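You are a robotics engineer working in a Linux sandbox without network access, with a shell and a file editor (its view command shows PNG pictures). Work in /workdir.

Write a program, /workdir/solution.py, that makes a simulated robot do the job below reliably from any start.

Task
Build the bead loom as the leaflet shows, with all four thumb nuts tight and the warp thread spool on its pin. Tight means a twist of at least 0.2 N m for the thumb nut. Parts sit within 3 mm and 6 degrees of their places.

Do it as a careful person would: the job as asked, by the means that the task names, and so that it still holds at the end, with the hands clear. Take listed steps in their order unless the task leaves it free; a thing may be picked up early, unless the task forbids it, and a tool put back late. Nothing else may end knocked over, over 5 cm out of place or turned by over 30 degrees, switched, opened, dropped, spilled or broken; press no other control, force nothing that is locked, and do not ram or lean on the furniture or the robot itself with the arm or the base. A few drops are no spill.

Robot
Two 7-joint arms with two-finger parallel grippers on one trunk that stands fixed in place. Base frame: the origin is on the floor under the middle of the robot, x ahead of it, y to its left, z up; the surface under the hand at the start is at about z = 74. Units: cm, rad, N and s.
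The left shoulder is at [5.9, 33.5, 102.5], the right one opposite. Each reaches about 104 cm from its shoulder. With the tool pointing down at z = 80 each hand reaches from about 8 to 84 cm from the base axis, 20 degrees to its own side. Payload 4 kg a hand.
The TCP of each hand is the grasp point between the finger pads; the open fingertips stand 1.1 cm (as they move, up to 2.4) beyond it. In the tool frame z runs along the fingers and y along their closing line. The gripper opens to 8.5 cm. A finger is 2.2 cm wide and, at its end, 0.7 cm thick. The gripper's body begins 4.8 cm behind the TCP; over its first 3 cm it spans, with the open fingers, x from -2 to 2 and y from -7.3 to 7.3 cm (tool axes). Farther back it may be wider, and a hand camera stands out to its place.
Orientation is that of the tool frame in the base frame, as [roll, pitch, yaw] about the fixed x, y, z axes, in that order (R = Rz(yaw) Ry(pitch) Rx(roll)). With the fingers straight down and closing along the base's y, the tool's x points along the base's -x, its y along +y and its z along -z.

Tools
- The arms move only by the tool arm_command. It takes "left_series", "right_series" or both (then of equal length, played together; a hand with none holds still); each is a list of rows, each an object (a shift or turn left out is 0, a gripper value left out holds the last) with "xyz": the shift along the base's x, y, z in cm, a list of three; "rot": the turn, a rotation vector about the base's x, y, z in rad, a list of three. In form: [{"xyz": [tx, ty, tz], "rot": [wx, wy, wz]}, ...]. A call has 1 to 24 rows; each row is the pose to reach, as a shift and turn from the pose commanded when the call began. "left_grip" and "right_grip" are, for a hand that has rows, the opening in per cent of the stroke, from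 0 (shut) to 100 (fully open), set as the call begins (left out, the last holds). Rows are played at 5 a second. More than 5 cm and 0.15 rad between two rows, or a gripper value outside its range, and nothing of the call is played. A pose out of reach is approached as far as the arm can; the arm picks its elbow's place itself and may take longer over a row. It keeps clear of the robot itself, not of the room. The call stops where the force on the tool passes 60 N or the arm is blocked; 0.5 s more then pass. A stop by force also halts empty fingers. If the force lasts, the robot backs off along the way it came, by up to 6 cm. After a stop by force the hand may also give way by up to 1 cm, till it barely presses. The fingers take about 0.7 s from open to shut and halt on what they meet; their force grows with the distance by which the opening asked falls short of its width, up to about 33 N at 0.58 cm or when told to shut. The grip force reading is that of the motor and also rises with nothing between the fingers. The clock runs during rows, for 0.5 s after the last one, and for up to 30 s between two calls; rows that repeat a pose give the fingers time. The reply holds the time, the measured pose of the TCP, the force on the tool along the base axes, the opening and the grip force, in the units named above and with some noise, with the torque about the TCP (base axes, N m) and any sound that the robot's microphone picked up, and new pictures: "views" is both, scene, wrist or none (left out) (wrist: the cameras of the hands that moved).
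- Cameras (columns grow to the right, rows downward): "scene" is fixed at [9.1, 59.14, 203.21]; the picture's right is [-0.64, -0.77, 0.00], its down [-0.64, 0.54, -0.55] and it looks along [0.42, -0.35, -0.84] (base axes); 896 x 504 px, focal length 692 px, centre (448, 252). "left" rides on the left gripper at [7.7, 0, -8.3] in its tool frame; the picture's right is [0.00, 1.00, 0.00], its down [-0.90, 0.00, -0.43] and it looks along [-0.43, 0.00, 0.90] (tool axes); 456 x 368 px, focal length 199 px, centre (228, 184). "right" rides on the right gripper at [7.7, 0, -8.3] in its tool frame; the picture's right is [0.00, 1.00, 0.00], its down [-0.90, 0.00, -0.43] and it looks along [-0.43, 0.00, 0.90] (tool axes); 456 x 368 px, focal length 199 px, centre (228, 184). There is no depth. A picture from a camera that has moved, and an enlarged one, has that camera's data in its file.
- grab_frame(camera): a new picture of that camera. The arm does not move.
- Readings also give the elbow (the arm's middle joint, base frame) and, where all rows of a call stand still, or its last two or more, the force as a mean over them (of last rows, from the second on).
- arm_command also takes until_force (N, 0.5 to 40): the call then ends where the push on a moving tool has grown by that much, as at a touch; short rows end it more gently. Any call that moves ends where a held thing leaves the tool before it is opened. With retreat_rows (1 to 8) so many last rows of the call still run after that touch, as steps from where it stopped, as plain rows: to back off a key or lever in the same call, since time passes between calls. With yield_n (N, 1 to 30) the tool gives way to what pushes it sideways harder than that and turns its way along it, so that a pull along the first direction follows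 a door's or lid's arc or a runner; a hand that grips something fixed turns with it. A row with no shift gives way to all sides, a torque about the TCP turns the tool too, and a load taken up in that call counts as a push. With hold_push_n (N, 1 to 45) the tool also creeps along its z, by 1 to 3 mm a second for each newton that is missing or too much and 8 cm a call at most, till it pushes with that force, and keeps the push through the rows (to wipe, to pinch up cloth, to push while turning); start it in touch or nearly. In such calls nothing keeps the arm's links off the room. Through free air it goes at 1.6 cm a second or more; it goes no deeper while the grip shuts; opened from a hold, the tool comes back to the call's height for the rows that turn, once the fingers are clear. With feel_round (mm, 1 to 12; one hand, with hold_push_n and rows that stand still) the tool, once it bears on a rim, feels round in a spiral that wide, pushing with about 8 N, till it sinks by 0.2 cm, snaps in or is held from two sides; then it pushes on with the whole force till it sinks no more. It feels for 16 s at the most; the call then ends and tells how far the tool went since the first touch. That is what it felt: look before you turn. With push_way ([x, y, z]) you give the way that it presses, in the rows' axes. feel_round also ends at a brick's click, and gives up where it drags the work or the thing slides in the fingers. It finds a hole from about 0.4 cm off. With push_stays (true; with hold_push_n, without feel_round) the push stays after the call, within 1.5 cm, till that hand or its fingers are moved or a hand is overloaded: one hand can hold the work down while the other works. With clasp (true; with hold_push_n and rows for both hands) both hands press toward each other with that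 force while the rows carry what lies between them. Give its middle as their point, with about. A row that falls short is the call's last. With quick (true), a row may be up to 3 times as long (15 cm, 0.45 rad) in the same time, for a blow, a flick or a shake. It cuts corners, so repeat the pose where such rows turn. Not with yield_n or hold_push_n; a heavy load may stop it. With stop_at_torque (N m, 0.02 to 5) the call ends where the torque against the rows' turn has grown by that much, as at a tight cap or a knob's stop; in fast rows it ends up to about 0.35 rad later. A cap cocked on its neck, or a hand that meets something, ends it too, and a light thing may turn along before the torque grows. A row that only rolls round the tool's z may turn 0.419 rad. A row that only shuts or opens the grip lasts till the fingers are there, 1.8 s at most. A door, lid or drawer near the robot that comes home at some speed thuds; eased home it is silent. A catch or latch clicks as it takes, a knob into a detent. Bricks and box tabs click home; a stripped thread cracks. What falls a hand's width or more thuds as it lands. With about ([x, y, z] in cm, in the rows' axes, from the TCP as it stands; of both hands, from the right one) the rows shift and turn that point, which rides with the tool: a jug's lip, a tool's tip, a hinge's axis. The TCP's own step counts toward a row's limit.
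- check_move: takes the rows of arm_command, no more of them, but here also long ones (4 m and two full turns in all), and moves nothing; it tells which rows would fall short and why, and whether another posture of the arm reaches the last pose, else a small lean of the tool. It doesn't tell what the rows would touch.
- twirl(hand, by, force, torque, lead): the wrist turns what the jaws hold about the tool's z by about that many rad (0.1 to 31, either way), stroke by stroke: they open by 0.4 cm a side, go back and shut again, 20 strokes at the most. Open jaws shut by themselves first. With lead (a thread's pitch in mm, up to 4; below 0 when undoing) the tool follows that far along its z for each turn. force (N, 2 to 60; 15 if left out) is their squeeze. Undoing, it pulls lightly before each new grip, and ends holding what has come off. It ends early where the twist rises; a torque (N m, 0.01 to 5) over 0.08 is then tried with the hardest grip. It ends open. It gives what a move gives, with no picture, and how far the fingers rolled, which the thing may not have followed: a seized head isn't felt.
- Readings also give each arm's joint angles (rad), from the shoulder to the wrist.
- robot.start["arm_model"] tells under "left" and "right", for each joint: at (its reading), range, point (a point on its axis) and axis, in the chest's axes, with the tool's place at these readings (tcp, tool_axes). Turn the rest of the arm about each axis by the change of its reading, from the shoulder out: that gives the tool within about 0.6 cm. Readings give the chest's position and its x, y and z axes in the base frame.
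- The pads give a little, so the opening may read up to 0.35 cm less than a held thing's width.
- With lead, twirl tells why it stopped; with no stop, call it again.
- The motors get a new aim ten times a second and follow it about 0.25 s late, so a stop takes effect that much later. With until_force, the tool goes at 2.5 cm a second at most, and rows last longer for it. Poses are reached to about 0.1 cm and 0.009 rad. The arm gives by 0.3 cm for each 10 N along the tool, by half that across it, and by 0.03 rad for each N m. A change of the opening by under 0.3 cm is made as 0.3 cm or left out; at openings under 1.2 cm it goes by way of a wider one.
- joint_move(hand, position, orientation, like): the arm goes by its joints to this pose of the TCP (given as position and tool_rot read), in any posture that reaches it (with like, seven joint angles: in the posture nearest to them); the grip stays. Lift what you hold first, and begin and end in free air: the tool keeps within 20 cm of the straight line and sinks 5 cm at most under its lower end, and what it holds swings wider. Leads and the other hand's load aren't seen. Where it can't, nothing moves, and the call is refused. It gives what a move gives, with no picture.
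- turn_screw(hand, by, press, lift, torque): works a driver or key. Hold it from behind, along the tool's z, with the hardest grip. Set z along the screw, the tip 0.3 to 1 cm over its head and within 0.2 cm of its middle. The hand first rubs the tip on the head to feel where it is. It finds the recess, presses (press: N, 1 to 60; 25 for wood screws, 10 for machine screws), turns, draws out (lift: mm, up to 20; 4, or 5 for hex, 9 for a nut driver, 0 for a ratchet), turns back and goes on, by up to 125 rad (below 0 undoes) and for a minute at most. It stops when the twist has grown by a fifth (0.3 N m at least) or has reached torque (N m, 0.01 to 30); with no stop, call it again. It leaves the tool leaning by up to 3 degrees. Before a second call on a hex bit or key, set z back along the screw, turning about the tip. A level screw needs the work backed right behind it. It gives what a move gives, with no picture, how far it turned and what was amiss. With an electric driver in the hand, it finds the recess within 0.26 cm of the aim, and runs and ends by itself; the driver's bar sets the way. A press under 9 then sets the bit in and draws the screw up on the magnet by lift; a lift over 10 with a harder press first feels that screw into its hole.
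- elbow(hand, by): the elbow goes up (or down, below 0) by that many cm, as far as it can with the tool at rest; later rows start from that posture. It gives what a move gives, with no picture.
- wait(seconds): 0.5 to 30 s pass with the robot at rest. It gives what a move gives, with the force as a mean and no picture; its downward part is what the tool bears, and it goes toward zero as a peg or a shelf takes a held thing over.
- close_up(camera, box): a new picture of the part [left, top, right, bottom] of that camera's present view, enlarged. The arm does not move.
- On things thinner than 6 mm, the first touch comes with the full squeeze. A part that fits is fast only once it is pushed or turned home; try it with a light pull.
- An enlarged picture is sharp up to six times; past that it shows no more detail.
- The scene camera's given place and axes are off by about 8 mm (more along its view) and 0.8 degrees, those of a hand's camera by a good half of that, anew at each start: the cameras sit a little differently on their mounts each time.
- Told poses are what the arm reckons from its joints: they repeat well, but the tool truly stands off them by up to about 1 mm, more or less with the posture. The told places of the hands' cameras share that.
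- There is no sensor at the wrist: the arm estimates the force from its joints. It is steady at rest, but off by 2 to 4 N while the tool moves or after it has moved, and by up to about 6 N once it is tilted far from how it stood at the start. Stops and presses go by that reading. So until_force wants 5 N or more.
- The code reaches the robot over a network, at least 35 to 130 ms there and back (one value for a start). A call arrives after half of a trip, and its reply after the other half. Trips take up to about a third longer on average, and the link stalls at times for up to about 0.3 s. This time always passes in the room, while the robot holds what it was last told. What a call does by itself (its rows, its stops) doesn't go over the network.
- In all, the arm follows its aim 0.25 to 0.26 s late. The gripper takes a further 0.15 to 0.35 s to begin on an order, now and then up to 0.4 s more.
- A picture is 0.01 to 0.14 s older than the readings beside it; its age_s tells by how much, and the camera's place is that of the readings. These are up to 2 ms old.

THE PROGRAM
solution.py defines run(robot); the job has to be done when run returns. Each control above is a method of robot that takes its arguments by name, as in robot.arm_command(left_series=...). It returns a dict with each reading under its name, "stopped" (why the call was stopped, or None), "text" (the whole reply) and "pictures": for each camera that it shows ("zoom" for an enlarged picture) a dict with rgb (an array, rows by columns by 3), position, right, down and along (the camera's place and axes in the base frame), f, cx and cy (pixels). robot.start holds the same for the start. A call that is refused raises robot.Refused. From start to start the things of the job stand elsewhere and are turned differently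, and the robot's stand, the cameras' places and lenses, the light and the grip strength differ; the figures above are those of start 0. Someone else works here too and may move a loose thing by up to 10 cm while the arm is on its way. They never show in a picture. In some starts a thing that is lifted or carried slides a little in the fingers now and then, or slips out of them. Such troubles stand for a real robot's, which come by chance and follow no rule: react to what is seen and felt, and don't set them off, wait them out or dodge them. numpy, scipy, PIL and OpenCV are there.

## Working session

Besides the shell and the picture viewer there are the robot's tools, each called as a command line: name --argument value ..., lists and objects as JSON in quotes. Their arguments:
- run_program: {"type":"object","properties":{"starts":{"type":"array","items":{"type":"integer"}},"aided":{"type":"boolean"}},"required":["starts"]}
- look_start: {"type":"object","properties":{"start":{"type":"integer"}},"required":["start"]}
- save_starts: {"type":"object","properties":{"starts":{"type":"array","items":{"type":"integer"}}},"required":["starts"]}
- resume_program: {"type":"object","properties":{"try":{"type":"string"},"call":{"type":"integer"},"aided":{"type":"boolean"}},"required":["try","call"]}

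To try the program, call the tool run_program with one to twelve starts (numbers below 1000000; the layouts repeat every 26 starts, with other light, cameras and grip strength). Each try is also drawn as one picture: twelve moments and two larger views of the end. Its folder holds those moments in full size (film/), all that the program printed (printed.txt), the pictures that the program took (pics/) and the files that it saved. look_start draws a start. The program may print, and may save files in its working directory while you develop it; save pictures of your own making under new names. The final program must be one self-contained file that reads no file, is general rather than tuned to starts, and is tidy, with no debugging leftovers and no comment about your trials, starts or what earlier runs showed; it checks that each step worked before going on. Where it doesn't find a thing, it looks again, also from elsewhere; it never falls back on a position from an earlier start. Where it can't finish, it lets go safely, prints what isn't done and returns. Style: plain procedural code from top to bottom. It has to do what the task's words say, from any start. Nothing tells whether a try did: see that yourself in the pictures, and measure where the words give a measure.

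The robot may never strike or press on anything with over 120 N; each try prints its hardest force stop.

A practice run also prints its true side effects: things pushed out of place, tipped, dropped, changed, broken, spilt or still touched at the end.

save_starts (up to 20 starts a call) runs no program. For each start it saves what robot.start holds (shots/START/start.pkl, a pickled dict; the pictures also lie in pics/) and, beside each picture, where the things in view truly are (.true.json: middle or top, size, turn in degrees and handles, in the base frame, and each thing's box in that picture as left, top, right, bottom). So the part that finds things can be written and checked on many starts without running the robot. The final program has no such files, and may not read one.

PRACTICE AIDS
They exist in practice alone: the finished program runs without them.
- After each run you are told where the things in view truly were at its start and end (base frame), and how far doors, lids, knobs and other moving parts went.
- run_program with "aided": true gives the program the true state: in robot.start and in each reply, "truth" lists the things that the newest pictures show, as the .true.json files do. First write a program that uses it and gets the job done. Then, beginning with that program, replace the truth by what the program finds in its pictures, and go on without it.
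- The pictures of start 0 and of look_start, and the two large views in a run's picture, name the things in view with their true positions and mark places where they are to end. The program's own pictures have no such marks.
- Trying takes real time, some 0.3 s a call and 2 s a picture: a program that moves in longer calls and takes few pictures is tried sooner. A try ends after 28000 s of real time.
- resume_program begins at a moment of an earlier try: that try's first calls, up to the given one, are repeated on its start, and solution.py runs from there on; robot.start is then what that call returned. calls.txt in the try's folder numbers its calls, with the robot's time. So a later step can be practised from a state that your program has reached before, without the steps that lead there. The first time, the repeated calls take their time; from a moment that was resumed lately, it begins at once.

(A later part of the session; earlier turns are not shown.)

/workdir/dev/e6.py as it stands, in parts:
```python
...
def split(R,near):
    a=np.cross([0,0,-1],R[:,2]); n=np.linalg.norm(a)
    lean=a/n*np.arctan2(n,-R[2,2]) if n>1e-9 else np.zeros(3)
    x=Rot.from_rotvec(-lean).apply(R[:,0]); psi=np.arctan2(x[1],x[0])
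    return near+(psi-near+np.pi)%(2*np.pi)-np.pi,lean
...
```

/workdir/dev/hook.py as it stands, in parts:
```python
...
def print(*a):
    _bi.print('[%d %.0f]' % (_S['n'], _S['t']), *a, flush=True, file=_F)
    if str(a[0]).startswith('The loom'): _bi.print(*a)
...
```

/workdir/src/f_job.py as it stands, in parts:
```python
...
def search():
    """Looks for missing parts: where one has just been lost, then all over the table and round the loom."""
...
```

run_program --starts '[2007,4021,4087,4009,4075,4032,4020,4060,4092,4025,4065,4094]' --aided true

```text
start 2007: the program ran to its end; ended at 2311 s after 715 calls; force stops 0; side effects: none; picture: runs/040_start2007/film.png
truly, at the start (base frame, cm): loom base middle [65.5, 8.5, 77.9], turned -86.0 degrees; loom side middle [76.8, 42.6, 76.0], turned 11.0 degrees; loom top rail middle [64.1, 33.7, 74.6], turned 172.0 degrees; warp roller middle [64.4, -33.8, 75.3], turned 21.0 degrees; spring bridge middle [62.5, -16.3, 75.7], turned 79.0 degrees; loom side middle [69.2, 50.1, 76.0], turned 1.0 degrees; loom top rail middle [61.2, 55.7, 74.6], turned 8.0 degrees; warp roller middle [84.3, -27.9, 75.3], turned -169.0 degrees; spring bridge middle [78.6, -2.5, 75.7], turned -22.0 degrees; warp thread spool middle [51.3, -5.5, 76.6], turned 85.0 degrees; thumb nut middle [78.1, 8.1, 74.8], turned 21.0 degrees; thumb nut middle [58.6, -22.0, 74.8], turned -73.0 degrees; thumb nut middle [53.1, -26.8, 74.8], turned 172.0 degrees; thumb nut middle [53.8, 9.0, 74.8], turned -28.0 degrees
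truly, at the end (base frame, cm): loom base middle [65.2, 8.8, 77.9], turned -87.0 degrees; loom side middle [60.7, 11.3, 77.8], turned -87.0 degrees; loom top rail middle [69.6, 11.8, 80.4], turned 93.0 degrees; warp roller middle [65.9, -1.0, 79.3], turned 93.0 degrees; spring bridge middle [65.7, 2.3, 80.3], turned 93.0 degrees; loom side middle [69.6, 11.8, 77.8], turned -87.0 degrees; loom top rail middle [60.7, 11.2, 80.4], turned -87.0 degrees; warp roller middle [64.5, 24.0, 79.3], turned -87.0 degrees; spring bridge middle [64.7, 20.7, 80.3], turned -87.0 degrees; warp thread spool middle [66.1, -6.4, 78.4], turned 61.0 degrees; thumb nut middle [60.4, 15.8, 81.8], turned 18.0 degrees; thumb nut middle [60.8, 6.8, 81.8], turned 37.0 degrees; thumb nut middle [69.4, 16.2, 81.8], turned -74.0 degrees; thumb nut middle [69.8, 7.3, 81.8], turned 74.0 degrees
The loom is built.

start 4021: the program ran to its end; ended at 1997 s after 545 calls; force stops 0; side effects: none; picture: runs/040_start4021/film.png
truly, at the start (base frame, cm): loom base middle [67.6, 11.7, 77.9], turned -80.0 degrees; loom side middle [68.8, 45.2, 76.0], turned -172.0 degrees; loom top rail middle [65.2, 33.5, 74.6], turned 0.0 degrees; warp roller middle [80.3, -13.4, 75.3], turned -83.0 degrees; spring bridge middle [50.9, -25.6, 75.7], turned -61.0 degrees; loom side middle [62.8, 59.9, 76.0], turned 36.0 degrees; loom top rail middle [68.9, 37.6, 74.6], turned -2.0 degrees; warp roller middle [63.9, -19.5, 75.3], turned -147.0 degrees; spring bridge middle [79.6, -25.2, 75.7], turned 87.0 degrees; warp thread spool middle [64.4, -33.5, 76.6], turned 111.0 degrees; thumb nut middle [48.0, 12.0, 74.8], turned 83.0 degrees; thumb nut middle [54.8, 10.5, 74.8], turned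 174.0 degrees; thumb nut middle [50.3, -4.2, 74.8], turned -147.0 degrees; thumb nut middle [49.9, -10.9, 74.8], turned -160.0 degrees
truly, at the end (base frame, cm): loom base middle [67.8, 11.9, 77.9], turned -81.0 degrees; loom side middle [71.9, 15.4, 77.8], turned 99.0 degrees; loom top rail middle [71.9, 15.3, 80.4], turned -81.0 degrees; warp roller middle [65.6, 27.0, 79.3], turned -80.0 degrees; spring bridge middle [66.1, 23.8, 80.3], turned -80.0 degrees; loom side middle [63.0, 13.9, 77.8], turned -81.0 degrees; loom top rail middle [63.0, 13.9, 80.4], turned -81.0 degrees; warp roller middle [69.6, 2.3, 79.3], turned -81.0 degrees; spring bridge middle [69.1, 5.6, 80.3], turned 100.0 degrees; warp thread spool middle [70.3, -3.1, 78.4], turned 143.0 degrees; thumb nut middle [71.1, 19.8, 81.8], turned 175.0 degrees; thumb nut middle [72.6, 10.9, 81.8], turned -97.0 degrees; thumb nut middle [63.7, 9.4, 81.8], turned -48.0 degrees; thumb nut middle [62.2, 18.3, 81.8], turned -51.0 degrees
The loom is built.

start 4087: the program ran to its end; ended at 1784 s after 568 calls; force stops 0; side effects: none; picture: runs/040_start4087/film.png
truly, at the start (base frame, cm): loom base middle [65.5, 8.5, 77.9], turned -86.0 degrees; loom side middle [76.8, 42.6, 76.0], turned 11.0 degrees; loom top rail middle [64.1, 33.7, 74.6], turned 172.0 degrees; warp roller middle [64.4, -33.8, 75.3], turned 21.0 degrees; spring bridge middle [62.5, -16.3, 75.7], turned 79.0 degrees; loom side middle [69.2, 50.1, 76.0], turned 1.0 degrees; loom top rail middle [61.2, 55.7, 74.6], turned 8.0 degrees; warp roller middle [84.3, -27.9, 75.3], turned -169.0 degrees; spring bridge middle [78.6, -2.5, 75.7], turned -22.0 degrees; warp thread spool middle [51.3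, -5.5, 76.6], turned 85.0 degrees; thumb nut middle [78.1, 8.1, 74.8], turned 21.0 degrees; thumb nut middle [58.6, -22.0, 74.8], turned -73.0 degrees; thumb nut middle [53.1, -26.8, 74.8], turned 172.0 degrees; thumb nut middle [53.8, 9.0, 74.8], turned -28.0 degrees
truly, at the end (base frame, cm): loom base middle [65.7, 8.5, 77.9], turned -86.0 degrees; loom side middle [61.1, 10.9, 77.8], turned -86.0 degrees; loom top rail middle [70.0, 11.4, 80.4], turned 93.0 degrees; warp roller middle [66.3, -1.4, 79.3], turned 94.0 degrees; spring bridge middle [66.1, 1.9, 80.3], turned 94.0 degrees; loom side middle [70.1, 11.4, 77.8], turned -86.0 degrees; loom top rail middle [61.1, 10.9, 80.4], turned -87.0 degrees; warp roller middle [64.9, 23.6, 79.3], turned 94.0 degrees; spring bridge middle [65.1, 20.3, 80.3], turned -86.0 degrees; warp thread spool middle [66.8, -6.8, 78.4], turned 73.0 degrees; thumb nut middle [61.3, 6.4, 81.8], turned 101.0 degrees; thumb nut middle [60.7, 15.4, 81.8], turned -47.0 degrees; thumb nut middle [69.7, 16.0, 81.8], turned -55.0 degrees; thumb nut middle [70.3, 7.0, 81.8], turned 54.0 degrees
The loom is built.

start 4009: the program ran to its end; ended at 3165 s after 1220 calls; force stops 0; side effects: lm nut2 on the floor; picture: runs/040_start4009/film.png
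truly, at the start (base frame, cm): loom base middle [65.5, 8.5, 77.9], turned -86.0 degrees; loom side middle [76.8, 42.6, 76.0], turned 11.0 degrees; loom top rail middle [64.1, 33.7, 74.6], turned 172.0 degrees; warp roller middle [64.4, -33.8, 75.3], turned 21.0 degrees; spring bridge middle [62.5, -16.3, 75.7], turned 79.0 degrees; loom side middle [69.2, 50.1, 76.0], turned 1.0 degrees; loom top rail middle [61.2, 55.7, 74.6], turned 8.0 degrees; warp roller middle [84.3, -27.9, 75.3], turned -169.0 degrees; spring bridge middle [78.6, -2.5, 75.7], turned -22.0 degrees; warp thread spool middle [51.3, -5.5, 76.6], turned 85.0 degrees; thumb nut middle [78.1, 8.1, 74.8], turned 21.0 degrees; thumb nut middle [58.6, -22.0, 74.8], turned -73.0 degrees; thumb nut middle [53.1, -26.8, 74.8], turned 172.0 degrees; thumb nut middle [53.8, 9.0, 74.8], turned -28.0 degrees
truly, at the end (base frame, cm): loom base middle [65.7, 8.7, 77.9], turned -85.0 degrees; loom side middle [61.1, 11.1, 77.8], turned -85.0 degrees; loom top rail middle [70.1, 11.8, 80.4], turned 95.0 degrees; warp roller middle [66.5, -1.1, 79.3], turned 94.0 degrees; spring bridge middle [66.3, 2.2, 80.3], turned 94.0 degrees; loom side middle [70.0, 11.8, 77.8], turned -86.0 degrees; loom top rail middle [61.1, 11.1, 80.4], turned -85.0 degrees; warp roller middle [64.8, 23.9, 79.3], turned 94.0 degrees; spring bridge middle [64.9, 20.6, 80.3], turned -86.0 degrees; warp thread spool middle [51.3, -5.5, 76.6], turned 85.0 degrees; thumb nut middle [61.4, 6.6, 81.8], turned 116.0 degrees; thumb nut middle [69.6, 16.3, 81.8], turned 45.0 degrees; thumb nut middle [70.4, 7.3, 81.8], turned 70.0 degrees
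The loom isn't finished: a nut couldn't be fitted; a nut isn't fitted; a spool isn't fitted.

start 4075: the program ran to its end; ended at 1663 s after 463 calls; force stops 0; side effects: none; picture: runs/040_start4075/film.png
truly, at the start (base frame, cm): loom base middle [57.4, -0.9, 77.9], turned -86.0 degrees; loom side middle [60.5, 34.6, 76.0], turned -178.0 degrees; loom top rail middle [58.4, 22.9, 74.6], turned 2.0 degrees; warp roller middle [71.7, -13.3, 75.3], turned -157.0 degrees; spring bridge middle [62.9, -32.7, 75.7], turned -22.0 degrees; loom side middle [60.5, 45.6, 76.0], turned 11.0 degrees; loom top rail middle [57.5, 28.8, 74.6], turned 8.0 degrees; warp roller middle [49.9, -31.2, 75.3], turned -94.0 degrees; spring bridge middle [45.7, -41.2, 75.7], turned -38.0 degrees; warp thread spool middle [40.4, -8.3, 76.6], turned 129.0 degrees; thumb nut middle [40.4, -16.1, 74.8], turned -82.0 degrees; thumb nut middle [45.8, -0.2, 74.8], turned 145.0 degrees; thumb nut middle [74.6, -23.8, 74.8], turned 108.0 degrees; thumb nut middle [45.2, 9.4, 74.8], turned -105.0 degrees; loom leaflet middle [87.9, 6.2, 87.3], turned -90.0 degrees
truly, at the end (base frame, cm): loom base middle [57.5, -1.0, 77.9], turned -85.0 degrees; loom side middle [61.8, 2.2, 77.8], turned 95.0 degrees; loom top rail middle [61.8, 2.2, 80.4], turned -85.0 degrees; warp roller middle [56.4, 14.3, 79.3], turned -85.0 degrees; spring bridge middle [58.2, -7.3, 80.3], turned -85.0 degrees; loom side middle [52.9, 1.4, 77.8], turned -85.0 degrees; loom top rail middle [52.9, 1.5, 80.4], turned -85.0 degrees; warp roller middle [58.5, -10.6, 79.3], turned -85.0 degrees; spring bridge middle [56.6, 11.0, 80.3], turned -85.0 degrees; warp thread spool middle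 [58.8, -16.1, 78.4], turned 119.0 degrees; thumb nut middle [53.2, -3.1, 81.8], turned 14.0 degrees; thumb nut middle [62.2, -2.3, 81.8], turned -137.0 degrees; thumb nut middle [52.5, 5.9, 81.8], turned -131.0 degrees; thumb nut middle [61.4, 6.6, 81.8], turned -17.0 degrees
The loom is built.

start 4032: the program ran to its end; ended at 1552 s after 444 calls; force stops 0; side effects: none; picture: runs/040_start4032/film.png
truly, at the start (base frame, cm): loom base middle [66.7, 5.7, 77.9], turned -90.0 degrees; loom side middle [68.8, 40.8, 76.0], turned 4.0 degrees; loom top rail middle [69.2, 28.6, 74.6], turned 5.0 degrees; warp roller middle [78.3, -9.5, 75.3], turned 162.0 degrees; spring bridge middle [63.4, -22.4, 75.7], turned -45.0 degrees; loom side middle [67.4, 51.9, 76.0], turned -173.0 degrees; loom top rail middle [70.7, 34.3, 74.6], turned 179.0 degrees; warp roller middle [79.8, 12.3, 75.3], turned -152.0 degrees; spring bridge middle [52.2, -29.5, 75.7], turned -155.0 degrees; warp thread spool middle [69.0, -38.6, 76.6], turned 75.0 degrees; thumb nut middle [48.7, -13.3, 74.8], turned -115.0 degrees; thumb nut middle [51.1, 9.3, 74.8], turned 115.0 degrees; thumb nut middle [49.2, 15.6, 74.8], turned -63.0 degrees; thumb nut middle [50.6, -4.1, 74.8], turned 68.0 degrees
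truly, at the end (base frame, cm): loom base middle [64.5, 6.3, 77.9], turned -93.0 degrees; loom side middle [69.2, 8.9, 77.8], turned -92.0 degrees; loom top rail middle [69.1, 8.9, 80.4], turned -92.0 degrees; warp roller middle [64.2, -3.3, 79.3], turned 87.0 degrees; spring bridge middle [64.3, 0.0, 80.3], turned -93.0 degrees; loom side middle [60.2, 9.3, 77.8], turned 87.0 degrees; loom top rail middle [60.2, 9.3, 80.4], turned 87.0 degrees; warp roller middle [65.4, 21.7, 79.3], turned -93.0 degrees; spring bridge middle [65.1, 18.3, 80.3], turned -93.0 degrees; warp thread spool middle [63.9, -8.9, 78.4], turned 124.0 degrees; thumb nut middle [59.9, 4.7, 81.8], turned -24.0 degrees; thumb nut middle [69.3, 13.3, 81.8], turned -156.0 degrees; thumb nut middle [68.9, 4.3, 81.8], turned 9.0 degrees; thumb nut middle [60.3, 13.7, 81.8], turned 158.0 degrees
The loom is built.

start 4020: the program ran to its end; ended at 2065 s after 680 calls; force stops 0; side effects: none; picture: runs/040_start4020/film.png
truly, at the start (base frame, cm): loom base middle [59.2, -0.1, 77.9], turned 92.0 degrees; loom side middle [56.1, 35.6, 76.0], turned 9.0 degrees; loom top rail middle [63.7, 24.4, 74.6], turned 3.0 degrees; warp roller middle [72.2, -8.2, 75.3], turned 159.0 degrees; spring bridge middle [47.7, -41.1, 75.7], turned 6.0 degrees; loom side middle [58.9, 45.2, 76.0], turned -164.0 degrees; loom top rail middle [60.2, 28.7, 74.6], turned 0.0 degrees; warp roller middle [71.4, -40.1, 75.3], turned -98.0 degrees; spring bridge middle [59.0, -28.1, 75.7], turned -59.0 degrees; warp thread spool middle [43.2, -31.1, 76.6], turned -73.0 degrees; thumb nut middle [79.2, 9.5, 74.8], turned 115.0 degrees; thumb nut middle [47.5, 14.3, 74.8], turned -45.0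 degrees; thumb nut middle [46.3, -4.9, 74.8], turned -114.0 degrees; thumb nut middle [69.8, -24.1, 74.8], turned 123.0 degrees
truly, at the end (base frame, cm): loom base middle [59.2, -0.3, 77.9], turned 92.0 degrees; loom side middle [63.8, -3.0, 77.8], turned -88.0 degrees; loom top rail middle [63.8, -3.0, 80.4], turned -88.0 degrees; warp roller middle [59.0, 9.3, 79.3], turned 92.0 degrees; spring bridge middle [59.1, 6.0, 80.3], turned 92.0 degrees; loom side middle [54.8, -3.3, 77.8], turned 92.0 degrees; loom top rail middle [54.8, -3.3, 80.4], turned -88.0 degrees; warp roller middle [59.9, -15.7, 79.3], turned -88.0 degrees; spring bridge middle [59.7, -12.4, 80.3], turned -88.0 degrees; warp thread spool middle [58.6, 14.8, 78.4], turned 84.0 degrees; thumb nut middle [54.6, 1.2, 81.8], turned -172.0 degrees; thumb nut middle [63.6, 1.6, 81.8], turned 40.0 degrees; thumb nut middle [64.0, -7.4, 81.8], turned -46.0 degrees; thumb nut middle [55.0, -7.8, 81.8], turned -132.0 degrees
The loom is built.

start 4060: the program ran to its end; ended at 2290 s after 648 calls; force stops 0; side effects: none; picture: runs/040_start4060/film.png
truly, at the start (base frame, cm): loom base middle [69.0, 9.1, 77.9], turned -94.0 degrees; loom side middle [70.3, 40.8, 76.0], turned 1.0 degrees; loom top rail middle [84.2, 9.0, 74.6], turned 90.0 degrees; warp roller middle [75.0, -20.9, 75.3], turned -110.0 degrees; spring bridge middle [58.2, -19.3, 75.7], turned -55.0 degrees; loom side middle [71.6, 55.3, 76.0], turned -34.0 degrees; loom top rail middle [75.2, 34.1, 74.6], turned -12.0 degrees; warp roller middle [73.2, -36.6, 75.3], turned 66.0 degrees; spring bridge middle [60.6, -27.1, 75.7], turned 81.0 degrees; warp thread spool middle [61.2, -36.4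, 76.6], turned -110.0 degrees; thumb nut middle [55.7, 6.1, 74.8], turned -56.0 degrees; thumb nut middle [78.6, -13.4, 74.8], turned 23.0 degrees; thumb nut middle [54.6, 17.1, 74.8], turned -123.0 degrees; thumb nut middle [56.0, -6.8, 74.8], turned 28.0 degrees
truly, at the end (base frame, cm): loom base middle [66.1, 9.3, 77.9], turned -95.0 degrees; loom side middle [70.9, 11.6, 77.8], turned -95.0 degrees; loom top rail middle [61.9, 12.4, 80.4], turned 85.0 degrees; warp roller middle [67.6, 24.5, 79.3], turned -96.0 degrees; spring bridge middle [65.5, 2.9, 80.3], turned -96.0 degrees; loom side middle [61.9, 12.5, 77.8], turned -95.0 degrees; loom top rail middle [70.8, 11.7, 80.4], turned -95.0 degrees; warp roller middle [65.2, -0.3, 79.3], turned 84.0 degrees; spring bridge middle [67.3, 21.2, 80.3], turned 84.0 degrees; warp thread spool middle [64.6, -5.8, 78.4], turned -79.0 degrees; thumb nut middle [70.4, 7.1, 81.8], turned 27.0 degrees; thumb nut middle [61.4, 8.0, 81.8], turned 106.0 degrees; thumb nut middle [71.3, 16.1, 81.8], turned -30.0 degrees; thumb nut middle [62.3, 17.0, 81.8], turned 144.0 degrees
The loom is built.

start 4092: the program ran to its end; ended at 2681 s after 811 calls; force stops 0; side effects: none; picture: runs/040_start4092/film.png
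truly, at the start (base frame, cm): loom base middle [68.4, 7.3, 77.9], turned -86.0 degrees; loom side middle [73.8, 43.8, 76.0], turned 1.0 degrees; loom top rail middle [67.4, 29.7, 74.6], turned -2.0 degrees; warp roller middle [73.0, -35.5, 75.3], turned -105.0 degrees; spring bridge middle [73.8, -19.7, 75.7], turned 95.0 degrees; loom side middle [70.2, 52.4, 76.0], turned -169.0 degrees; loom top rail middle [75.9, 35.5, 74.6], turned 3.0 degrees; warp roller middle [82.3, -17.7, 75.3], turned -1.0 degrees; spring bridge middle [61.1, -30.2, 75.7], turned 179.0 degrees; warp thread spool middle [83.4, 5.7, 76.6], turned -135.0 degrees; thumb nut middle [55.5, -7.8, 74.8], turned -17.0 degrees; thumb nut middle [82.7, 17.1, 74.8], turned -4.0 degrees; thumb nut middle [56.1, -0.6, 74.8], turned 156.0 degrees; thumb nut middle [59.8, -17.7, 74.8], turned 90.0 degrees
truly, at the end (base frame, cm): loom base middle [65.7, 7.9, 77.9], turned -90.0 degrees; loom side middle [70.3, 10.8, 77.8], turned -90.0 degrees; loom top rail middle [70.2, 10.6, 80.4], turned -90.0 degrees; warp roller middle [65.8, -1.7, 79.3], turned -90.0 degrees; spring bridge middle [65.7, 1.6, 80.3], turned 90.0 degrees; loom side middle [61.2, 10.7, 77.8], turned 90.0 degrees; loom top rail middle [61.2, 10.7, 80.4], turned -90.0 degrees; warp roller middle [65.7, 23.3, 79.3], turned -89.0 degrees; spring bridge middle [65.8, 20.0, 80.3], turned 90.0 degrees; warp thread spool middle [65.7, -7.4, 78.4], turned -64.0 degrees; thumb nut middle [70.2, 15.2, 81.8], turned 89.0 degrees; thumb nut middle [61.2, 15.1, 81.8], turned 87.0 degrees; thumb nut middle [70.2, 6.2, 81.8], turned -127.0 degrees; thumb nut middle [61.2, 6.1, 81.8], turned -158.0 degrees
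The loom is built.

start 4025: the program ran to its end; ended at 2384 s after 703 calls; force stops 0; side effects: none; picture: runs/040_start4025/film.png
truly, at the start (base frame, cm): loom base middle [73.2, 5.8, 77.9], turned 98.0 degrees; loom side middle [73.1, 56.5, 76.0], turned -167.0 degrees; loom top rail middle [60.9, 27.4, 74.6], turned 1.0 degrees; warp roller middle [64.4, -17.9, 75.3], turned -84.0 degrees; spring bridge middle [68.3, -26.5, 75.7], turned -105.0 degrees; loom side middle [80.1, 41.1, 76.0], turned 174.0 degrees; loom top rail middle [62.3, 34.1, 74.6], turned 9.0 degrees; warp roller middle [87.4, -24.8, 75.3], turned -125.0 degrees; spring bridge middle [50.2, 1.6, 75.7], turned -32.0 degrees; warp thread spool middle [58.6, -29.1, 76.6], turned -111.0 degrees; thumb nut middle [53.1, 23.4, 74.8], turned -95.0 degrees; thumb nut middle [57.9, 43.4, 74.8], turned 104.0 degrees; thumb nut middle [57.8, 6.8, 74.8], turned -134.0 degrees; thumb nut middle [56.3, 16.2, 74.8], turned -14.0 degrees
truly, at the end (base frame, cm): loom base middle [61.3, 4.3, 77.9], turned 106.0 degrees; loom side middle [66.4, 2.8, 77.8], turned 106.0 degrees; loom top rail middle [66.4, 2.9, 80.4], turned -74.0 degrees; warp roller middle [58.8, 13.6, 79.3], turned -74.0 degrees; spring bridge middle [59.6, 10.4, 80.3], turned -74.0 degrees; loom side middle [57.8, 0.3, 77.8], turned 106.0 degrees; loom top rail middle [57.8, 0.3, 80.4], turned -74.0 degrees; warp roller middle [65.7, -10.5, 79.3], turned -74.0 degrees; spring bridge middle [64.7, -7.3, 80.3], turned -74.0 degrees; warp thread spool middle [57.1, 18.9, 78.4], turned -44.0 degrees; thumb nut middle [59.0, -3.9, 81.8], turned -48.0 degrees; thumb nut middle [56.5, 4.7, 81.8],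 turned 151.0 degrees; thumb nut middle [67.6, -1.4, 81.8], turned -61.0 degrees; thumb nut middle [65.1, 7.2, 81.8], turned 42.0 degrees
The loom is built.

start 4065: the program ran to its end; ended at 2590 s after 1069 calls; force stops 1, the hardest at 72 N; side effects: none; picture: runs/040_start4065/film.png
truly, at the start (base frame, cm): loom base middle [53.8, 3.1, 77.9], turned -90.0 degrees; loom side middle [50.7, 45.1, 76.0], turned 2.0 degrees; loom top rail middle [52.8, 27.2, 74.6], turned -6.0 degrees; warp roller middle [70.8, -35.6, 75.3], turned 80.0 degrees; spring bridge middle [44.2, -39.1, 75.7], turned -84.0 degrees; loom side middle [47.1, 56.7, 76.0], turned -166.0 degrees; loom top rail middle [55.6, 38.2, 74.6], turned -5.0 degrees; warp roller middle [65.1, -19.3, 75.3], turned 167.0 degrees; spring bridge middle [45.2, -21.4, 75.7], turned 131.0 degrees; warp thread spool middle [42.2, -7.7, 76.6], turned 102.0 degrees; thumb nut middle [43.5, 16.1, 74.8], turned 170.0 degrees; thumb nut middle [36.0, 3.4, 74.8], turned -55.0 degrees; thumb nut middle [65.3, 15.7, 74.8], turned -26.0 degrees; thumb nut middle [42.3, -2.2, 74.8], turned 104.0 degrees
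truly, at the end (base frame, cm): loom base middle [47.0, 5.4, 77.9], turned -73.0 degrees; loom side middle [50.5, 9.5, 77.8], turned -73.0 degrees; loom top rail middle [50.5, 9.5, 80.4], turned -72.0 degrees; warp roller middle [50.1, -3.7, 79.3], turned 107.0 degrees; spring bridge middle [49.0, -0.6, 80.3], turned -73.0 degrees; loom side middle [41.9, 6.8, 77.8], turned 108.0 degrees; loom top rail middle [41.9, 6.8, 80.4], turned -72.0 degrees; warp roller middle [42.4, 20.0, 79.3], turned 107.0 degrees; spring bridge middle [43.5, 16.9, 80.3], turned -73.0 degrees; warp thread spool middle [42.0, -7.7, 76.6], turned 103.0 degrees; thumb nut middle [40.6, 11.0, 81.8], turned -71.0 degrees; thumb nut middle [35.0, 5.0, 74.8], turned -52.0 degrees; thumb nut middle [49.2, 13.7, 81.8], turned 88.0 degrees; thumb nut middle [51.8, 5.1, 81.8], turned 175.0 degrees
The loom isn't finished: a nut couldn't be fitted; a nut isn't fitted; a nut isn't fitted; a spool isn't fitted.

start 4094: the program ran to its end; ended at 1778 s after 557 calls; force stops 0; side effects: none; picture: runs/040_start4094/film.png
truly, at the start (base frame, cm): loom base middle [66.7, 0.7, 77.9], turned -90.0 degrees; loom side middle [61.2, 36.3, 76.0], turned -13.0 degrees; loom top rail middle [64.4, 21.5, 74.6], turned 0.0 degrees; warp roller middle [53.9, -14.2, 75.3], turned -147.0 degrees; spring bridge middle [66.7, -42.2, 75.7], turned 130.0 degrees; loom side middle [61.0, 49.3, 76.0], turned -10.0 degrees; loom top rail middle [63.7, 28.5, 74.6], turned -3.0 degrees; warp roller middle [56.7, -42.6, 75.3], turned -4.0 degrees; spring bridge middle [80.1, -26.3, 75.7], turned -176.0 degrees; warp thread spool middle [68.4, -24.2, 76.6], turned -112.0 degrees; thumb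 nut middle [53.9, -3.0, 74.8], turned 145.0 degrees; thumb nut middle [51.5, 5.6, 74.8], turned -158.0 degrees; thumb nut middle [65.8, -29.9, 74.8], turned -108.0 degrees; thumb nut middle [78.1, -3.5, 74.8], turned 142.0 degrees
truly, at the end (base frame, cm): loom base middle [63.8, -0.6, 77.9], turned -88.0 degrees; loom side middle [68.2, 2.3, 77.8], turned -88.0 degrees; loom top rail middle [68.2, 2.3, 80.4], turned -88.0 degrees; warp roller middle [63.9, -10.2, 79.3], turned 92.0 degrees; spring bridge middle [63.9, -6.9, 80.3], turned 92.0 degrees; loom side middle [59.2, 2.1, 77.8], turned -88.0 degrees; loom top rail middle [59.2, 2.1, 80.4], turned -88.0 degrees; warp roller middle [63.2, 14.7, 79.3], turned 91.0 degrees; spring bridge middle [63.3, 11.4, 80.3], turned -88.0 degrees; warp thread spool middle [64.2, -15.8, 78.4], turned -102.0 degrees; thumb nut middle [68.3, -2.2, 81.8], turned -124.0 degrees; thumb nut middle [68.0, 6.8, 81.8], turned -64.0 degrees; thumb nut middle [59.3, -2.5, 81.8], turned -15.0 degrees; thumb nut middle [59.0, 6.5, 81.8], turned -107.0 degrees
The loom is built.
```

```bash
cd /workdir && cp -r src src_040 && for d in runs/040*; do echo "== $d $(tail -1 $d/log.txt)"; grep -h "Trying again\|SLID\|SOUND\|While clear\|third look\|short" $d/log.txt | cut -c1-150 | head -12; done
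```

```text
== runs/040_start2007 [715 2311] cpu 93
[466 1561] Trying again: the nut has slipped out of the fingers.
[552 1758] Trying again: the nut has slipped out of the fingers.
== runs/040_start4009 [1220 3165] cpu 285
[357 1065]    SOUND ['heard: thud']
[358 1066]    SOUND ['heard: thud']
[358 1066] Trying again: the nut has slipped out of the fingers.
[436 1256] Trying again: there is no room to take the nut.
[439 1262] Trying again: there is no room to take the nut.
[442 1268] Trying again: there is no room to take the nut.
== runs/040_start4020 [680 2065] cpu 122
[76 198]    SOUND ['heard: thud']
[77 200] Trying again: the side has slipped out of the fingers.
[105 262] Trying again: the side has slipped out of the fingers.
[132 320] Trying again: the side has slipped out of the fingers.
[161 386]    SOUND ['heard: thud']
[162 388] Trying again: the side has slipped out of the fingers.
[227 532]    SOUND ['heard: thud']
[228 533] Trying again: the side has slipped out of the fingers.
[266 612] Trying again: the base didn't show where it was.
[327 723] Trying again: the roller has slipped out of the fingers.
[511 1235]    SLID
== runs/040_start4021 [545 1997] cpu 62
[124 287]    short right [64.307 26.673 87.094] [ 0.708 -0.277 -0.783] [0.01  0.009 0.001] [0.942, 1.18, 0.002, 0.55, 0.482, 0.998, -0.951]
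[125 288]    short right [64.307 26.673 87.094] [-0.644  0.274  0.703] [-0.006 -0.008 -0.007] [0.941, 1.197, 0.005, 0.565, 0.483, 0.991, -0.955]
== runs/040_start4025 [703 2384] cpu 68
[103 244] Trying again: there is no room to take the nut.
[106 247] Trying again: there is no room to take the nut.
[416 1062] Trying again: there is no room to take the nut.
== runs/040_start4032 [444 1552] cpu 63
== runs/040_start4060 [648 2290] cpu 64
== runs/040_start4065 [1069 2590] cpu 106
[387 1212] Trying again: there is no room to take the nut.
[413 1260]    SLID
[415 1263]    short left [49.088 11.18  85.636] [-0.063 -0.468 -0.562] [0.004 0.002 0.003] [0.696, 0.609, 0.38, 1.689, -0.323, 0.894, -1.74]
[416 1264]    short left [49.088 11.18  85.636] [0.26  0.352 0.226] [-0.007  0.002 -0.006] [0.684, 0.625, 0.379, 1.689, -0.333, 0.866, -1.733]
[425 1284] Trying again: the nut doesn't go in.
[453 1343] Trying again: the base didn't show where it was.
[475 1386]    short right [40.47  11.068 85.31 ] [-0.068  0.019 -0.55 ] [-0.006 -0.002 -0.003] [0.522, 0.895, -0.766, 1.337, 0.637, 1.15, 1.557]
[496 1430] Trying again: the nut doesn't go in.
[520 1476]    short left [40.653 11.073 85.29 ] [ 0.04   0.031 -0.6  ] [-0.004  0.002  0.003] [0.667, 0.482, 0.147, 1.913, -0.098, 0.752, -1.899]
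[531 1500]    SLID
[533 1503]    short left [40.632 11.074 84.833] [-0.005  0.029 -0.457] [ 0.002  0.    -0.002] [0.681, 0.492, 0.176, 1.92, -0.14, 0.738, -1.859]
[542 1523] Trying again: the nut doesn't go in.
== runs/040_start4075 [463 1663] cpu 63
== runs/040_start4087 [568 1784] cpu 91
[302 749] Trying again: the nut has slipped out of the fingers.
== runs/040_start4092 [811 2680] cpu 87
[243 489] Trying again: the rail has slipped out of the fingers.
[572 1942]    SOUND ['heard: thud']
[573 1943] Trying again: the nut has slipped out of the fingers.
== runs/040_start4094 [557 1778] cpu 72
[193 399]    SOUND ['heard: thud']
[194 400] Trying again: the bridge has slipped out of the fingers.
[410 1147] Trying again: there is no room to take the nut.
```

```bash
cd /workdir && grep -n "" runs/040_start4065/log.txt | sed -n '/fit nut/,$p' | cut -c1-230 | head -100
```

```text
116:[239 474] fit nut left cost 0.00 [65.281 15.831 74.8  ] -> [58.688 10.731] 4.35 3.55
117:[242 478]    seen nut True 0.78 [65.38 15.83 74.8 ] [ 0.099 -0.001 -0.   ]
118:[246 487]    grip left nut 2.59 [-0.04   0.011 -0.044] [ 0.001  0.005 -0.003] [0.087, 1.051, -0.429, 1.143, 0.435, 1.03, -0.024]
119:[249 494]    held 0.91 0.91 [0.001 0.008] -0.041 [0.039 0.06  0.052] w 2.59
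120:[251 496]    held 0.86 0.91 [0.    0.018] -0.034 [0.039 0.062 0.056] w 2.59
121:[251 496]    loom 0.86 0.86 0.86 [0.063 0.101] -0.0006 [0.009 0.008]
122:[253 498]    held 0.86 0.93 [0.001 0.002] -0.023 [0.039 0.065 0.057] w 2.59
123:[253 498]    loom 0.86 0.86 0.86 [-0.015 -0.003] 0.0003 [0.007 0.006]
124:[255 500]    miss [0.017 0.012] [ 0.001 -0.004 -0.001]
125:[256 503]    touched 0.56 [ 0.077 -0.028]
126:[257 507]    rolled 0.46 [ 0.117 -0.138] 0.01 [ 2.  -0.5  5.2]
127:[258 511]    rolled 0.37 [ 0.007 -0.078] -2.32 [ 0.2 -0.3  3.5]
128:[261 515]    pull test -0.11
129:[262 574]    twirl [58.66 10.69 84.09] 83.81  [([58.6, 10.7, 82.1], 153.0)]
130:[265 648]    twirl [58.71 10.72 83.79] 83.81  [([58.6, 10.7, 81.8], -127.0)]
131:[268 673]    twirl [58.58 10.71 83.98] 83.81 the twist at the wrist rose to the torque asked for [([58.6, 10.7, 81.8], 95.0)]
132:[274 698]    hard stroke 28.0 0.23 [([58.6, 10.7, 81.8], 79.0)]
133:[281 726]    hard stroke 27.8 0.25 [([58.6, 10.7, 81.8], 76.0)]
134:[288 755]    hard stroke 27.5 0.27 [([58.6, 10.7, 81.8], 73.0)]
135:[295 783]    hard stroke 27.6 0.29 [([58.6, 10.7, 81.8], 71.0)]
136:[302 811]    hard stroke 27.7 0.31 [([58.6, 10.7, 81.8], 69.0)]
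137:[305 829]    twirl [58.6  10.67 83.99] 83.81 the twist at the wrist rose to the torque asked for [([58.6, 10.7, 81.8], 69.0)]
138:[310 835]    loom 0.86 0.86 0.86 [ 0.099 -0.04 ] -0.0002 [0.011 0.008]
139:[310 835]    seated 0.85 [-0.08  -0.042  0.064] [-0.    -0.    -0.001]
140:[310 835] fit nut right cost 0.00 [42.232 -2.175 74.8  ] -> [58.606  1.877] 3.15 3.55
141:[314 844]    seen nut True 0.88 [42.266 -2.203 74.8  ] [ 0.034 -0.028  0.   ]
142:[318 853]    grip right nut 2.56 [-0.016 -0.007  0.006] [-0.002 -0.004  0.001] [0.454, 0.806, -0.391, 1.735, 0.447, 0.695, -0.271]
143:[321 858]    held 0.84 0.86 [-0.002  0.032] -0.019 [0.039 0.058 0.071] w 2.56
144:[323 860]    held 0.91 0.93 [-0.004  0.022] -0.062 [0.039 0.051 0.043] w 2.56
145:[323 860]    loom 0.90 0.89 0.90 [-0.072  0.121] -0.0012 [0.012 0.006]
146:[325 862]    held 0.86 0.89 [-0.003  0.02 ] -0.063 [0.039 0.051 0.048] w 2.56
147:[325 862]    loom 0.89 0.90 0.89 [-0.024  0.03 ] -0.0058 [0.01  0.005]
148:[327 865]    miss [-0.008  0.039] [ 0.002 -0.001  0.002]
149:[328 867]    touched 0.84 [ 0.022 -0.021]
150:[329 871]    rolled 0.54 [ 0.072 -0.021] -0.29 [-0.9 -1.1  5.2]
151:[330 874]    rolled 0.49 [ 0.062 -0.021] -2.33 [-2.5 -2.2  6.3]
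152:[333 878]    pull test -0.13
153:[334 938]    twirl [58.48  1.72 84.17] 83.80  [([58.5, 1.7, 82.1], -85.0)]
154:[337 1009]    twirl [58.48  1.69 83.69] 83.80  [([58.5, 1.7, 81.8], 15.0)]
155:[340 1034]    twirl [58.48  1.68 83.9 ] 83.80 the twist at the wrist rose to the torque asked for [([58.5, 1.7, 81.8], 175.0)]
156:[346 1061]    hard stroke 28.0 0.23 [([58.5, 1.7, 81.8], 167.0)]
157:[353 1090]    hard stroke 27.4 0.25 [([58.4, 1.7, 81.8], 163.0)]
158:[360 1120]    hard stroke 27.4 0.27 [([58.4, 1.7, 81.8], 160.0)]
159:[367 1148]    hard stroke 27.5 0.29 [([58.4, 1.7, 81.8], 158.0)]
160:[374 1176]    hard stroke 27.5 0.31 [([58.4, 1.7, 81.8], 156.0)]
161:[377 1194]    twirl [58.4   1.66 83.96] 83.80 the twist at the wrist rose to the torque asked for [([58.4, 1.7, 81.8], 156.0)]
162:[382 1199]    loom 0.90 0.90 0.90 [-0.078  0.028] 0.0027 [0.022 0.007]
163:[382 1199]    seated 0.87 [ 0.015  0.08  -0.029] [ 0. -0.  0.]
164:[382 1199] fit nut left cost 0.00 [43.439 16.19  74.8  ] -> [49.473 10.749] 4.35 3.55
165:[387 1212]    seen nut True 0.92 [43.616 16.116 74.8  ] [ 0.177 -0.074 -0.   ]
166:[387 1212] Trying again: there is no room to take the nut.
167:[387 1212] fit nut left cost 0.00 [43.616 16.116 74.8  ] -> [49.473 10.749] 4.35 3.55
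168:[390 1215]    seen nut True 0.87 [43.589 16.124 74.8  ] [-0.027  0.008 -0.   ]
169:[394 1224]    grip left nut 2.59 [-0.01  -0.085 -0.024] [-0.     0.003  0.003] [0.428, 0.67, 0.014, 1.977, -0.016, 0.492, -0.274]
170:[397 1229]    held 0.93 0.93 [-0.001 -0.002] -0.039 [0.039 0.058 0.057] w 2.59
171:[399 1231]    held 0.92 0.92 [-0.    -0.008] -0.043 [0.039 0.059 0.061] w 2.59
172:[399 1231]    loom 0.93 0.92 0.93 [ 0.191 -0.168] -0.0041 [0.009 0.007]
173:[401 1234]    held 0.90 0.90 [ 0.    -0.005] -0.032 [0.039 0.06  0.06 ] w 2.59
174:[401 1234]    loom 0.92 0.92 0.92 [ 0.008 -0.002] -0.0005 [0.007 0.006]
175:[403 1236]    miss [0.005 0.034] [-0.002 -0.001  0.004]
176:[404 1238]    touched 0.53 [-0.035  0.024]
177:[405 1242]    rolled 0.50 [ 0.025 -0.136] -0.03 [-0.2  0.5  3.1]
178:[406 1247]    rolled 0.40 [-0.145 -0.056] -2.14 [-3.4  0.8  1.9]
179:[409 1250]    pull test 0.08
180:[413 1260]    held 0.66 0.93 [ 0.001 -0.308] -0.044 [0.039 0.068 0.063] w 2.59
181:[413 1260]    SLID
182:[413 1260]    loom 0.33 0.55 0.55 [0.303 0.367] 0.0482 [0.019 0.014]
183:[415 1263]    short left [49.088 11.18  85.636] [-0.063 -0.468 -0.562] [0.004 0.002 0.003] [0.696, 0.609, 0.38, 1.689, -0.323, 0.894, -1.74]
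184:[416 1264]    short left [49.088 11.18  85.636] [0.26  0.352 0.226] [-0.007  0.002 -0.006] [0.684, 0.625, 0.379, 1.689, -0.333, 0.866, -1.733]
185:[417 1264]    miss [ 0.122 -0.01 ] [-0.002 -0.006 -0.002]
186:[418 1266]    touched 0.98 [-0.088 -0.03 ]
187:[420 1275]    rolled 0.65 [-0.078 -0.18 ] -0.04 [-5.3  4.4  2.4]
188:[421 1279]    rolled 0.55 [-0.178 -0.16 ] -2.12 [-5.3  3.7  4.3]
189:[424 1283]    pull test 0.11
190:[425 1284] Trying again: the nut doesn't go in.
191:[428 1288]    held 0.59 0.64 [ 0.001 -0.256] -0.005 [0.04  0.133 0.081] w 2.59
192:[429 1289]    stopped left [40.911 10.911 80.135] stopped in row 4 (left hand): the force on the tool passed its limit at 72 N (the readings are from after the stop); the commanded pose is now the measured one
193:[430 1290]    put [-0.181  0.209  6.265] 2.53 [0.143, 0.627, -0.639, 1.925, 0.574, 0.771, 1.239]
194:[432 1294] fit nut right cost 0.00 [35.915  3.413 74.8  ] -> [49.087 11.055] 4.35 3.55
195:[437 1308]    seen nut True 0.87 [35.963  3.394 74.8  ] [ 0.049 -0.019 -0.   ]
196:[441 1317]    grip right nut 2.56 [ 0.017 -0.005  0.026] [ 0.004 -0.    -0.001] [0.719, 0.773, -0.243, 1.758, 0.278, 0.646, -0.215]
197:[444 1323]    held 0.83 0.82 [-0.002  0.048] -0.037 [0.04  0.056 0.062] w 2.56
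198:[446 1325]    held 0.87 0.88 [-0.002  0.073] -0.050 [0.04  0.114 0.066] w 2.56
199:[446 1325]    loom 0.03 0.03 0.03 [-0.034  0.02 ] -0.0108 [0.172 0.042]
200:[453 1343]    loom 0.01 0.01 0.82 [1.683 7.545] 0.2681 [0.009 0.007]
201:[453 1343] Trying again: the base didn't show where it was.
202:[455 1351]    held 0.92 0.92 [-0.004  0.045] -0.068 [0.039 0.05  0.044] w 2.56
203:[457 1355]    put [-0.035  0.006 -0.02 ] 2.56 [0.628, 1.098, 0.131, 0.935, -0.127, 1.114, -1.81]
204:[459 1358] fit nut right cost 0.00 [61.   3.  74.8] -> [40.504 11.074] 4.35 3.55
205:[462 1364]    seen nut True 0.84 [60.906  3.014 74.8  ] [-0.094  0.014 -0.   ]
206:[466 1373]    grip right nut 2.56 [ 0.051  0.064 -0.004] [-0.002 -0.002  0.002] [0.501, 1.114, -0.204, 0.92, 0.204, 1.127, -0.213]
207:[469 1380]    held 0.54 0.58 [-0.001 -0.012] -0.027 [0.04  0.078 0.081] w 2.56
208:[471 1382]    held 0.40 0.44 [ 0.001 -0.042] -0.035 [0.04  0.152 0.091] w 2.56
209:[471 1382]    loom 0.87 0.87 0.87 [-0.019 -0.009] -0.0012 [0.01  0.008]
210:[473 1384]    held 0.51 0.48 [0.002 0.06 ] 0.016 [0.04  0.124 0.079] w 2.56
211:[473 1384]    loom 0.87 0.87 0.87 [-0.004  0.001] 0.0010 [0.008 0.007]
212:[475 1386]    short right [40.47  11.068 85.31 ] [-0.068  0.019 -0.55 ] [-0.006 -0.002 -0.003] [0.522, 0.895, -0.766, 1.337, 0.637, 1.15, 1.557]
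213:[476 1387]    miss [0.08  0.052] [ 0.004 -0.007  0.004]
214:[477 1389]    touched 1.56 [0.07  0.002]
215:[478 1393]    rolled 1.56 [ 0.12  -0.078] -0.23 [ 0.1 -1.6  4.1]
```

```bash
cd /workdir && python3 - <<'EOF'
import glob,re,numpy as np
R=[]
for f in sorted(glob.glob('runs/0[2-4]*/log.txt')):
    L=open(f).read().split('\n')
    for i,l in enumerate(L):
        if 'pull test' in l:
            v=float(l.split()[-1]); prev=L[max(0,i-6):i]
            t=[float(re.search(r'touched (\S+)',p).group(1)) for p in prev if 'touched' in p]
            r=[float(re.search(r'rolled (\S+)',p).group(1)) for p in prev if 'rolled' in p]
            R.append((v,f.split('/')[1],t[-1:],r[-2:],L[i+1][:90]))
v=np.array([r[0] for r in R]); print(len(v)); print(np.histogram(v,np.arange(-0.4,0.5,0.04)))
for r in sorted(R)[-22:]: print(r)
h=np.array([r[3][-1] for r in R if r[0]<0.05 and r[3]]); print(np.percentile(h,[0,1,5,50,95,99,100]))
EOF
```

```text
279
(array([ 0,  0,  0,  2, 33, 64, 75, 55, 17,  3,  1,  1,  2,  0,  2,  1,  5,
       12,  5,  1,  0,  0]), array([-4.00000000e-01, -3.60000000e-01, -3.20000000e-01, -2.80000000e-01,
       -2.40000000e-01, -2.00000000e-01, -1.60000000e-01, -1.20000000e-01,
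       -8.00000000e-02, -4.00000000e-02, -2.22044605e-16,  4.00000000e-02,
        8.00000000e-02,  1.20000000e-01,  1.60000000e-01,  2.00000000e-01,
        2.40000000e-01,  2.80000000e-01,  3.20000000e-01,  3.60000000e-01,
        4.00000000e-01,  4.40000000e-01,  4.80000000e-01]))
(0.25, '040_start4065', [1.94], [1.9, 1.86], "[542 1523] Trying again: the nut doesn't go in.")
(0.26, '040_start4065', [1.71], [1.71, 1.71], '[667 1775]    held 0.40 0.32 [-0.     0.135] 0.004 [0.04  0.132 0.119] w 2.59')
(0.27, '040_start4065', [1.68], [1.64, 1.67], "[677 1797] Trying again: the nut doesn't go in.")
(0.27, '040_start4065', [1.77], [1.75, 1.74], "[632 1707] Trying again: the nut doesn't go in.")
(0.28, '040_start4065', [1.52], [1.47, 1.47], "[1014 2482] Trying again: the nut doesn't go in.")
(0.28, '040_start4065', [1.53], [1.51, 1.49], '[531 1500]    held 0.34 0.80 [-0.001  0.457] -0.008 [0.039 0.06  0.059] w 2.53')
(0.28, '040_start4065', [1.63], [1.61, 1.59], '[800 2042]    held 0.60 0.62 [-0.    -0.013] -0.005 [0.04  0.073 0.092] w 2.56')
(0.29, '040_start4065', [1.35], [1.32, 1.3], '[578 1596]    held 0.12 0.26 [-0.003  0.655] -0.048 [0.04  0.108 0.096] w 2.56')
(0.29, '040_start4065', [1.55], [1.53, 1.5], "[496 1430] Trying again: the nut doesn't go in.")
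(0.29, '040_start4065', [1.74], [1.7, 1.7], '[711 1862]    held 0.83 0.83 [-0.001 -0.029] -0.019 [0.04  0.064 0.054] w 2.56')
(0.3, '040_start4065', [1.56], [1.53, 1.52], '[1004 2460]    held 0.28 0.35 [-0.001  0.092] -0.035 [0.04  0.125 0.11 ] w 2.59')
(0.3, '040_start4065', [1.57], [1.57, 1.61], '[934 2317]    held 0.40 0.42 [-0.     0.078] -0.032 [0.04  0.093 0.085] w 2.59')
(0.31, '040_start4065', [1.28], [1.24, 1.2], "[588 1618] Trying again: the nut doesn't go in.")
(0.31, '040_start4065', [1.6], [1.58, 1.6], '[889 2223]    held 0.76 0.76 [ 0.001 -0.053] -0.022 [0.039 0.06  0.06 ] w 2.56')
(0.31, '040_start4065', [1.62], [1.61, 1.61], '[756 1953]    held 0.40 0.44 [-0.     0.087] 0.029 [0.04  0.136 0.13 ] w 2.56')
(0.31, '040_start4065', [1.66], [1.65, 1.61], "[721 1884] Trying again: the nut doesn't go in.")
(0.33, '040_start4065', [1.56], [1.56, 1.55], '[486 1409]    held 0.19 0.24 [-0.001  0.58 ] -0.015 [0.04  0.138 0.131] w 2.56')
(0.33, '040_start4065', [1.57], [1.58, 1.58], '[1048 2547]    held 0.60 0.64 [0.001 0.072] 0.064 [0.04  0.082 0.076] w 2.56')
(0.33, '040_start4065', [1.57], [1.58, 1.58], "[855 2156] Trying again: the nut doesn't go in.")
(0.33, '040_start4065', [1.59], [1.56, 1.57], '[845 2135]    held 0.34 0.42 [-0.     0.102] -0.054 [0.04  0.09  0.074] w 2.56')
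(0.34, '040_start4065', [1.55], [1.5, 1.49], "[944 2338] Trying again: the nut doesn't go in.")
(0.36, '040_start4065', [1.6], [1.58, 1.58], "[766 1974] Trying again: the nut doesn't go in.")
[0.19   0.3449 0.4    0.47   0.53   0.5804 0.82  ]
```

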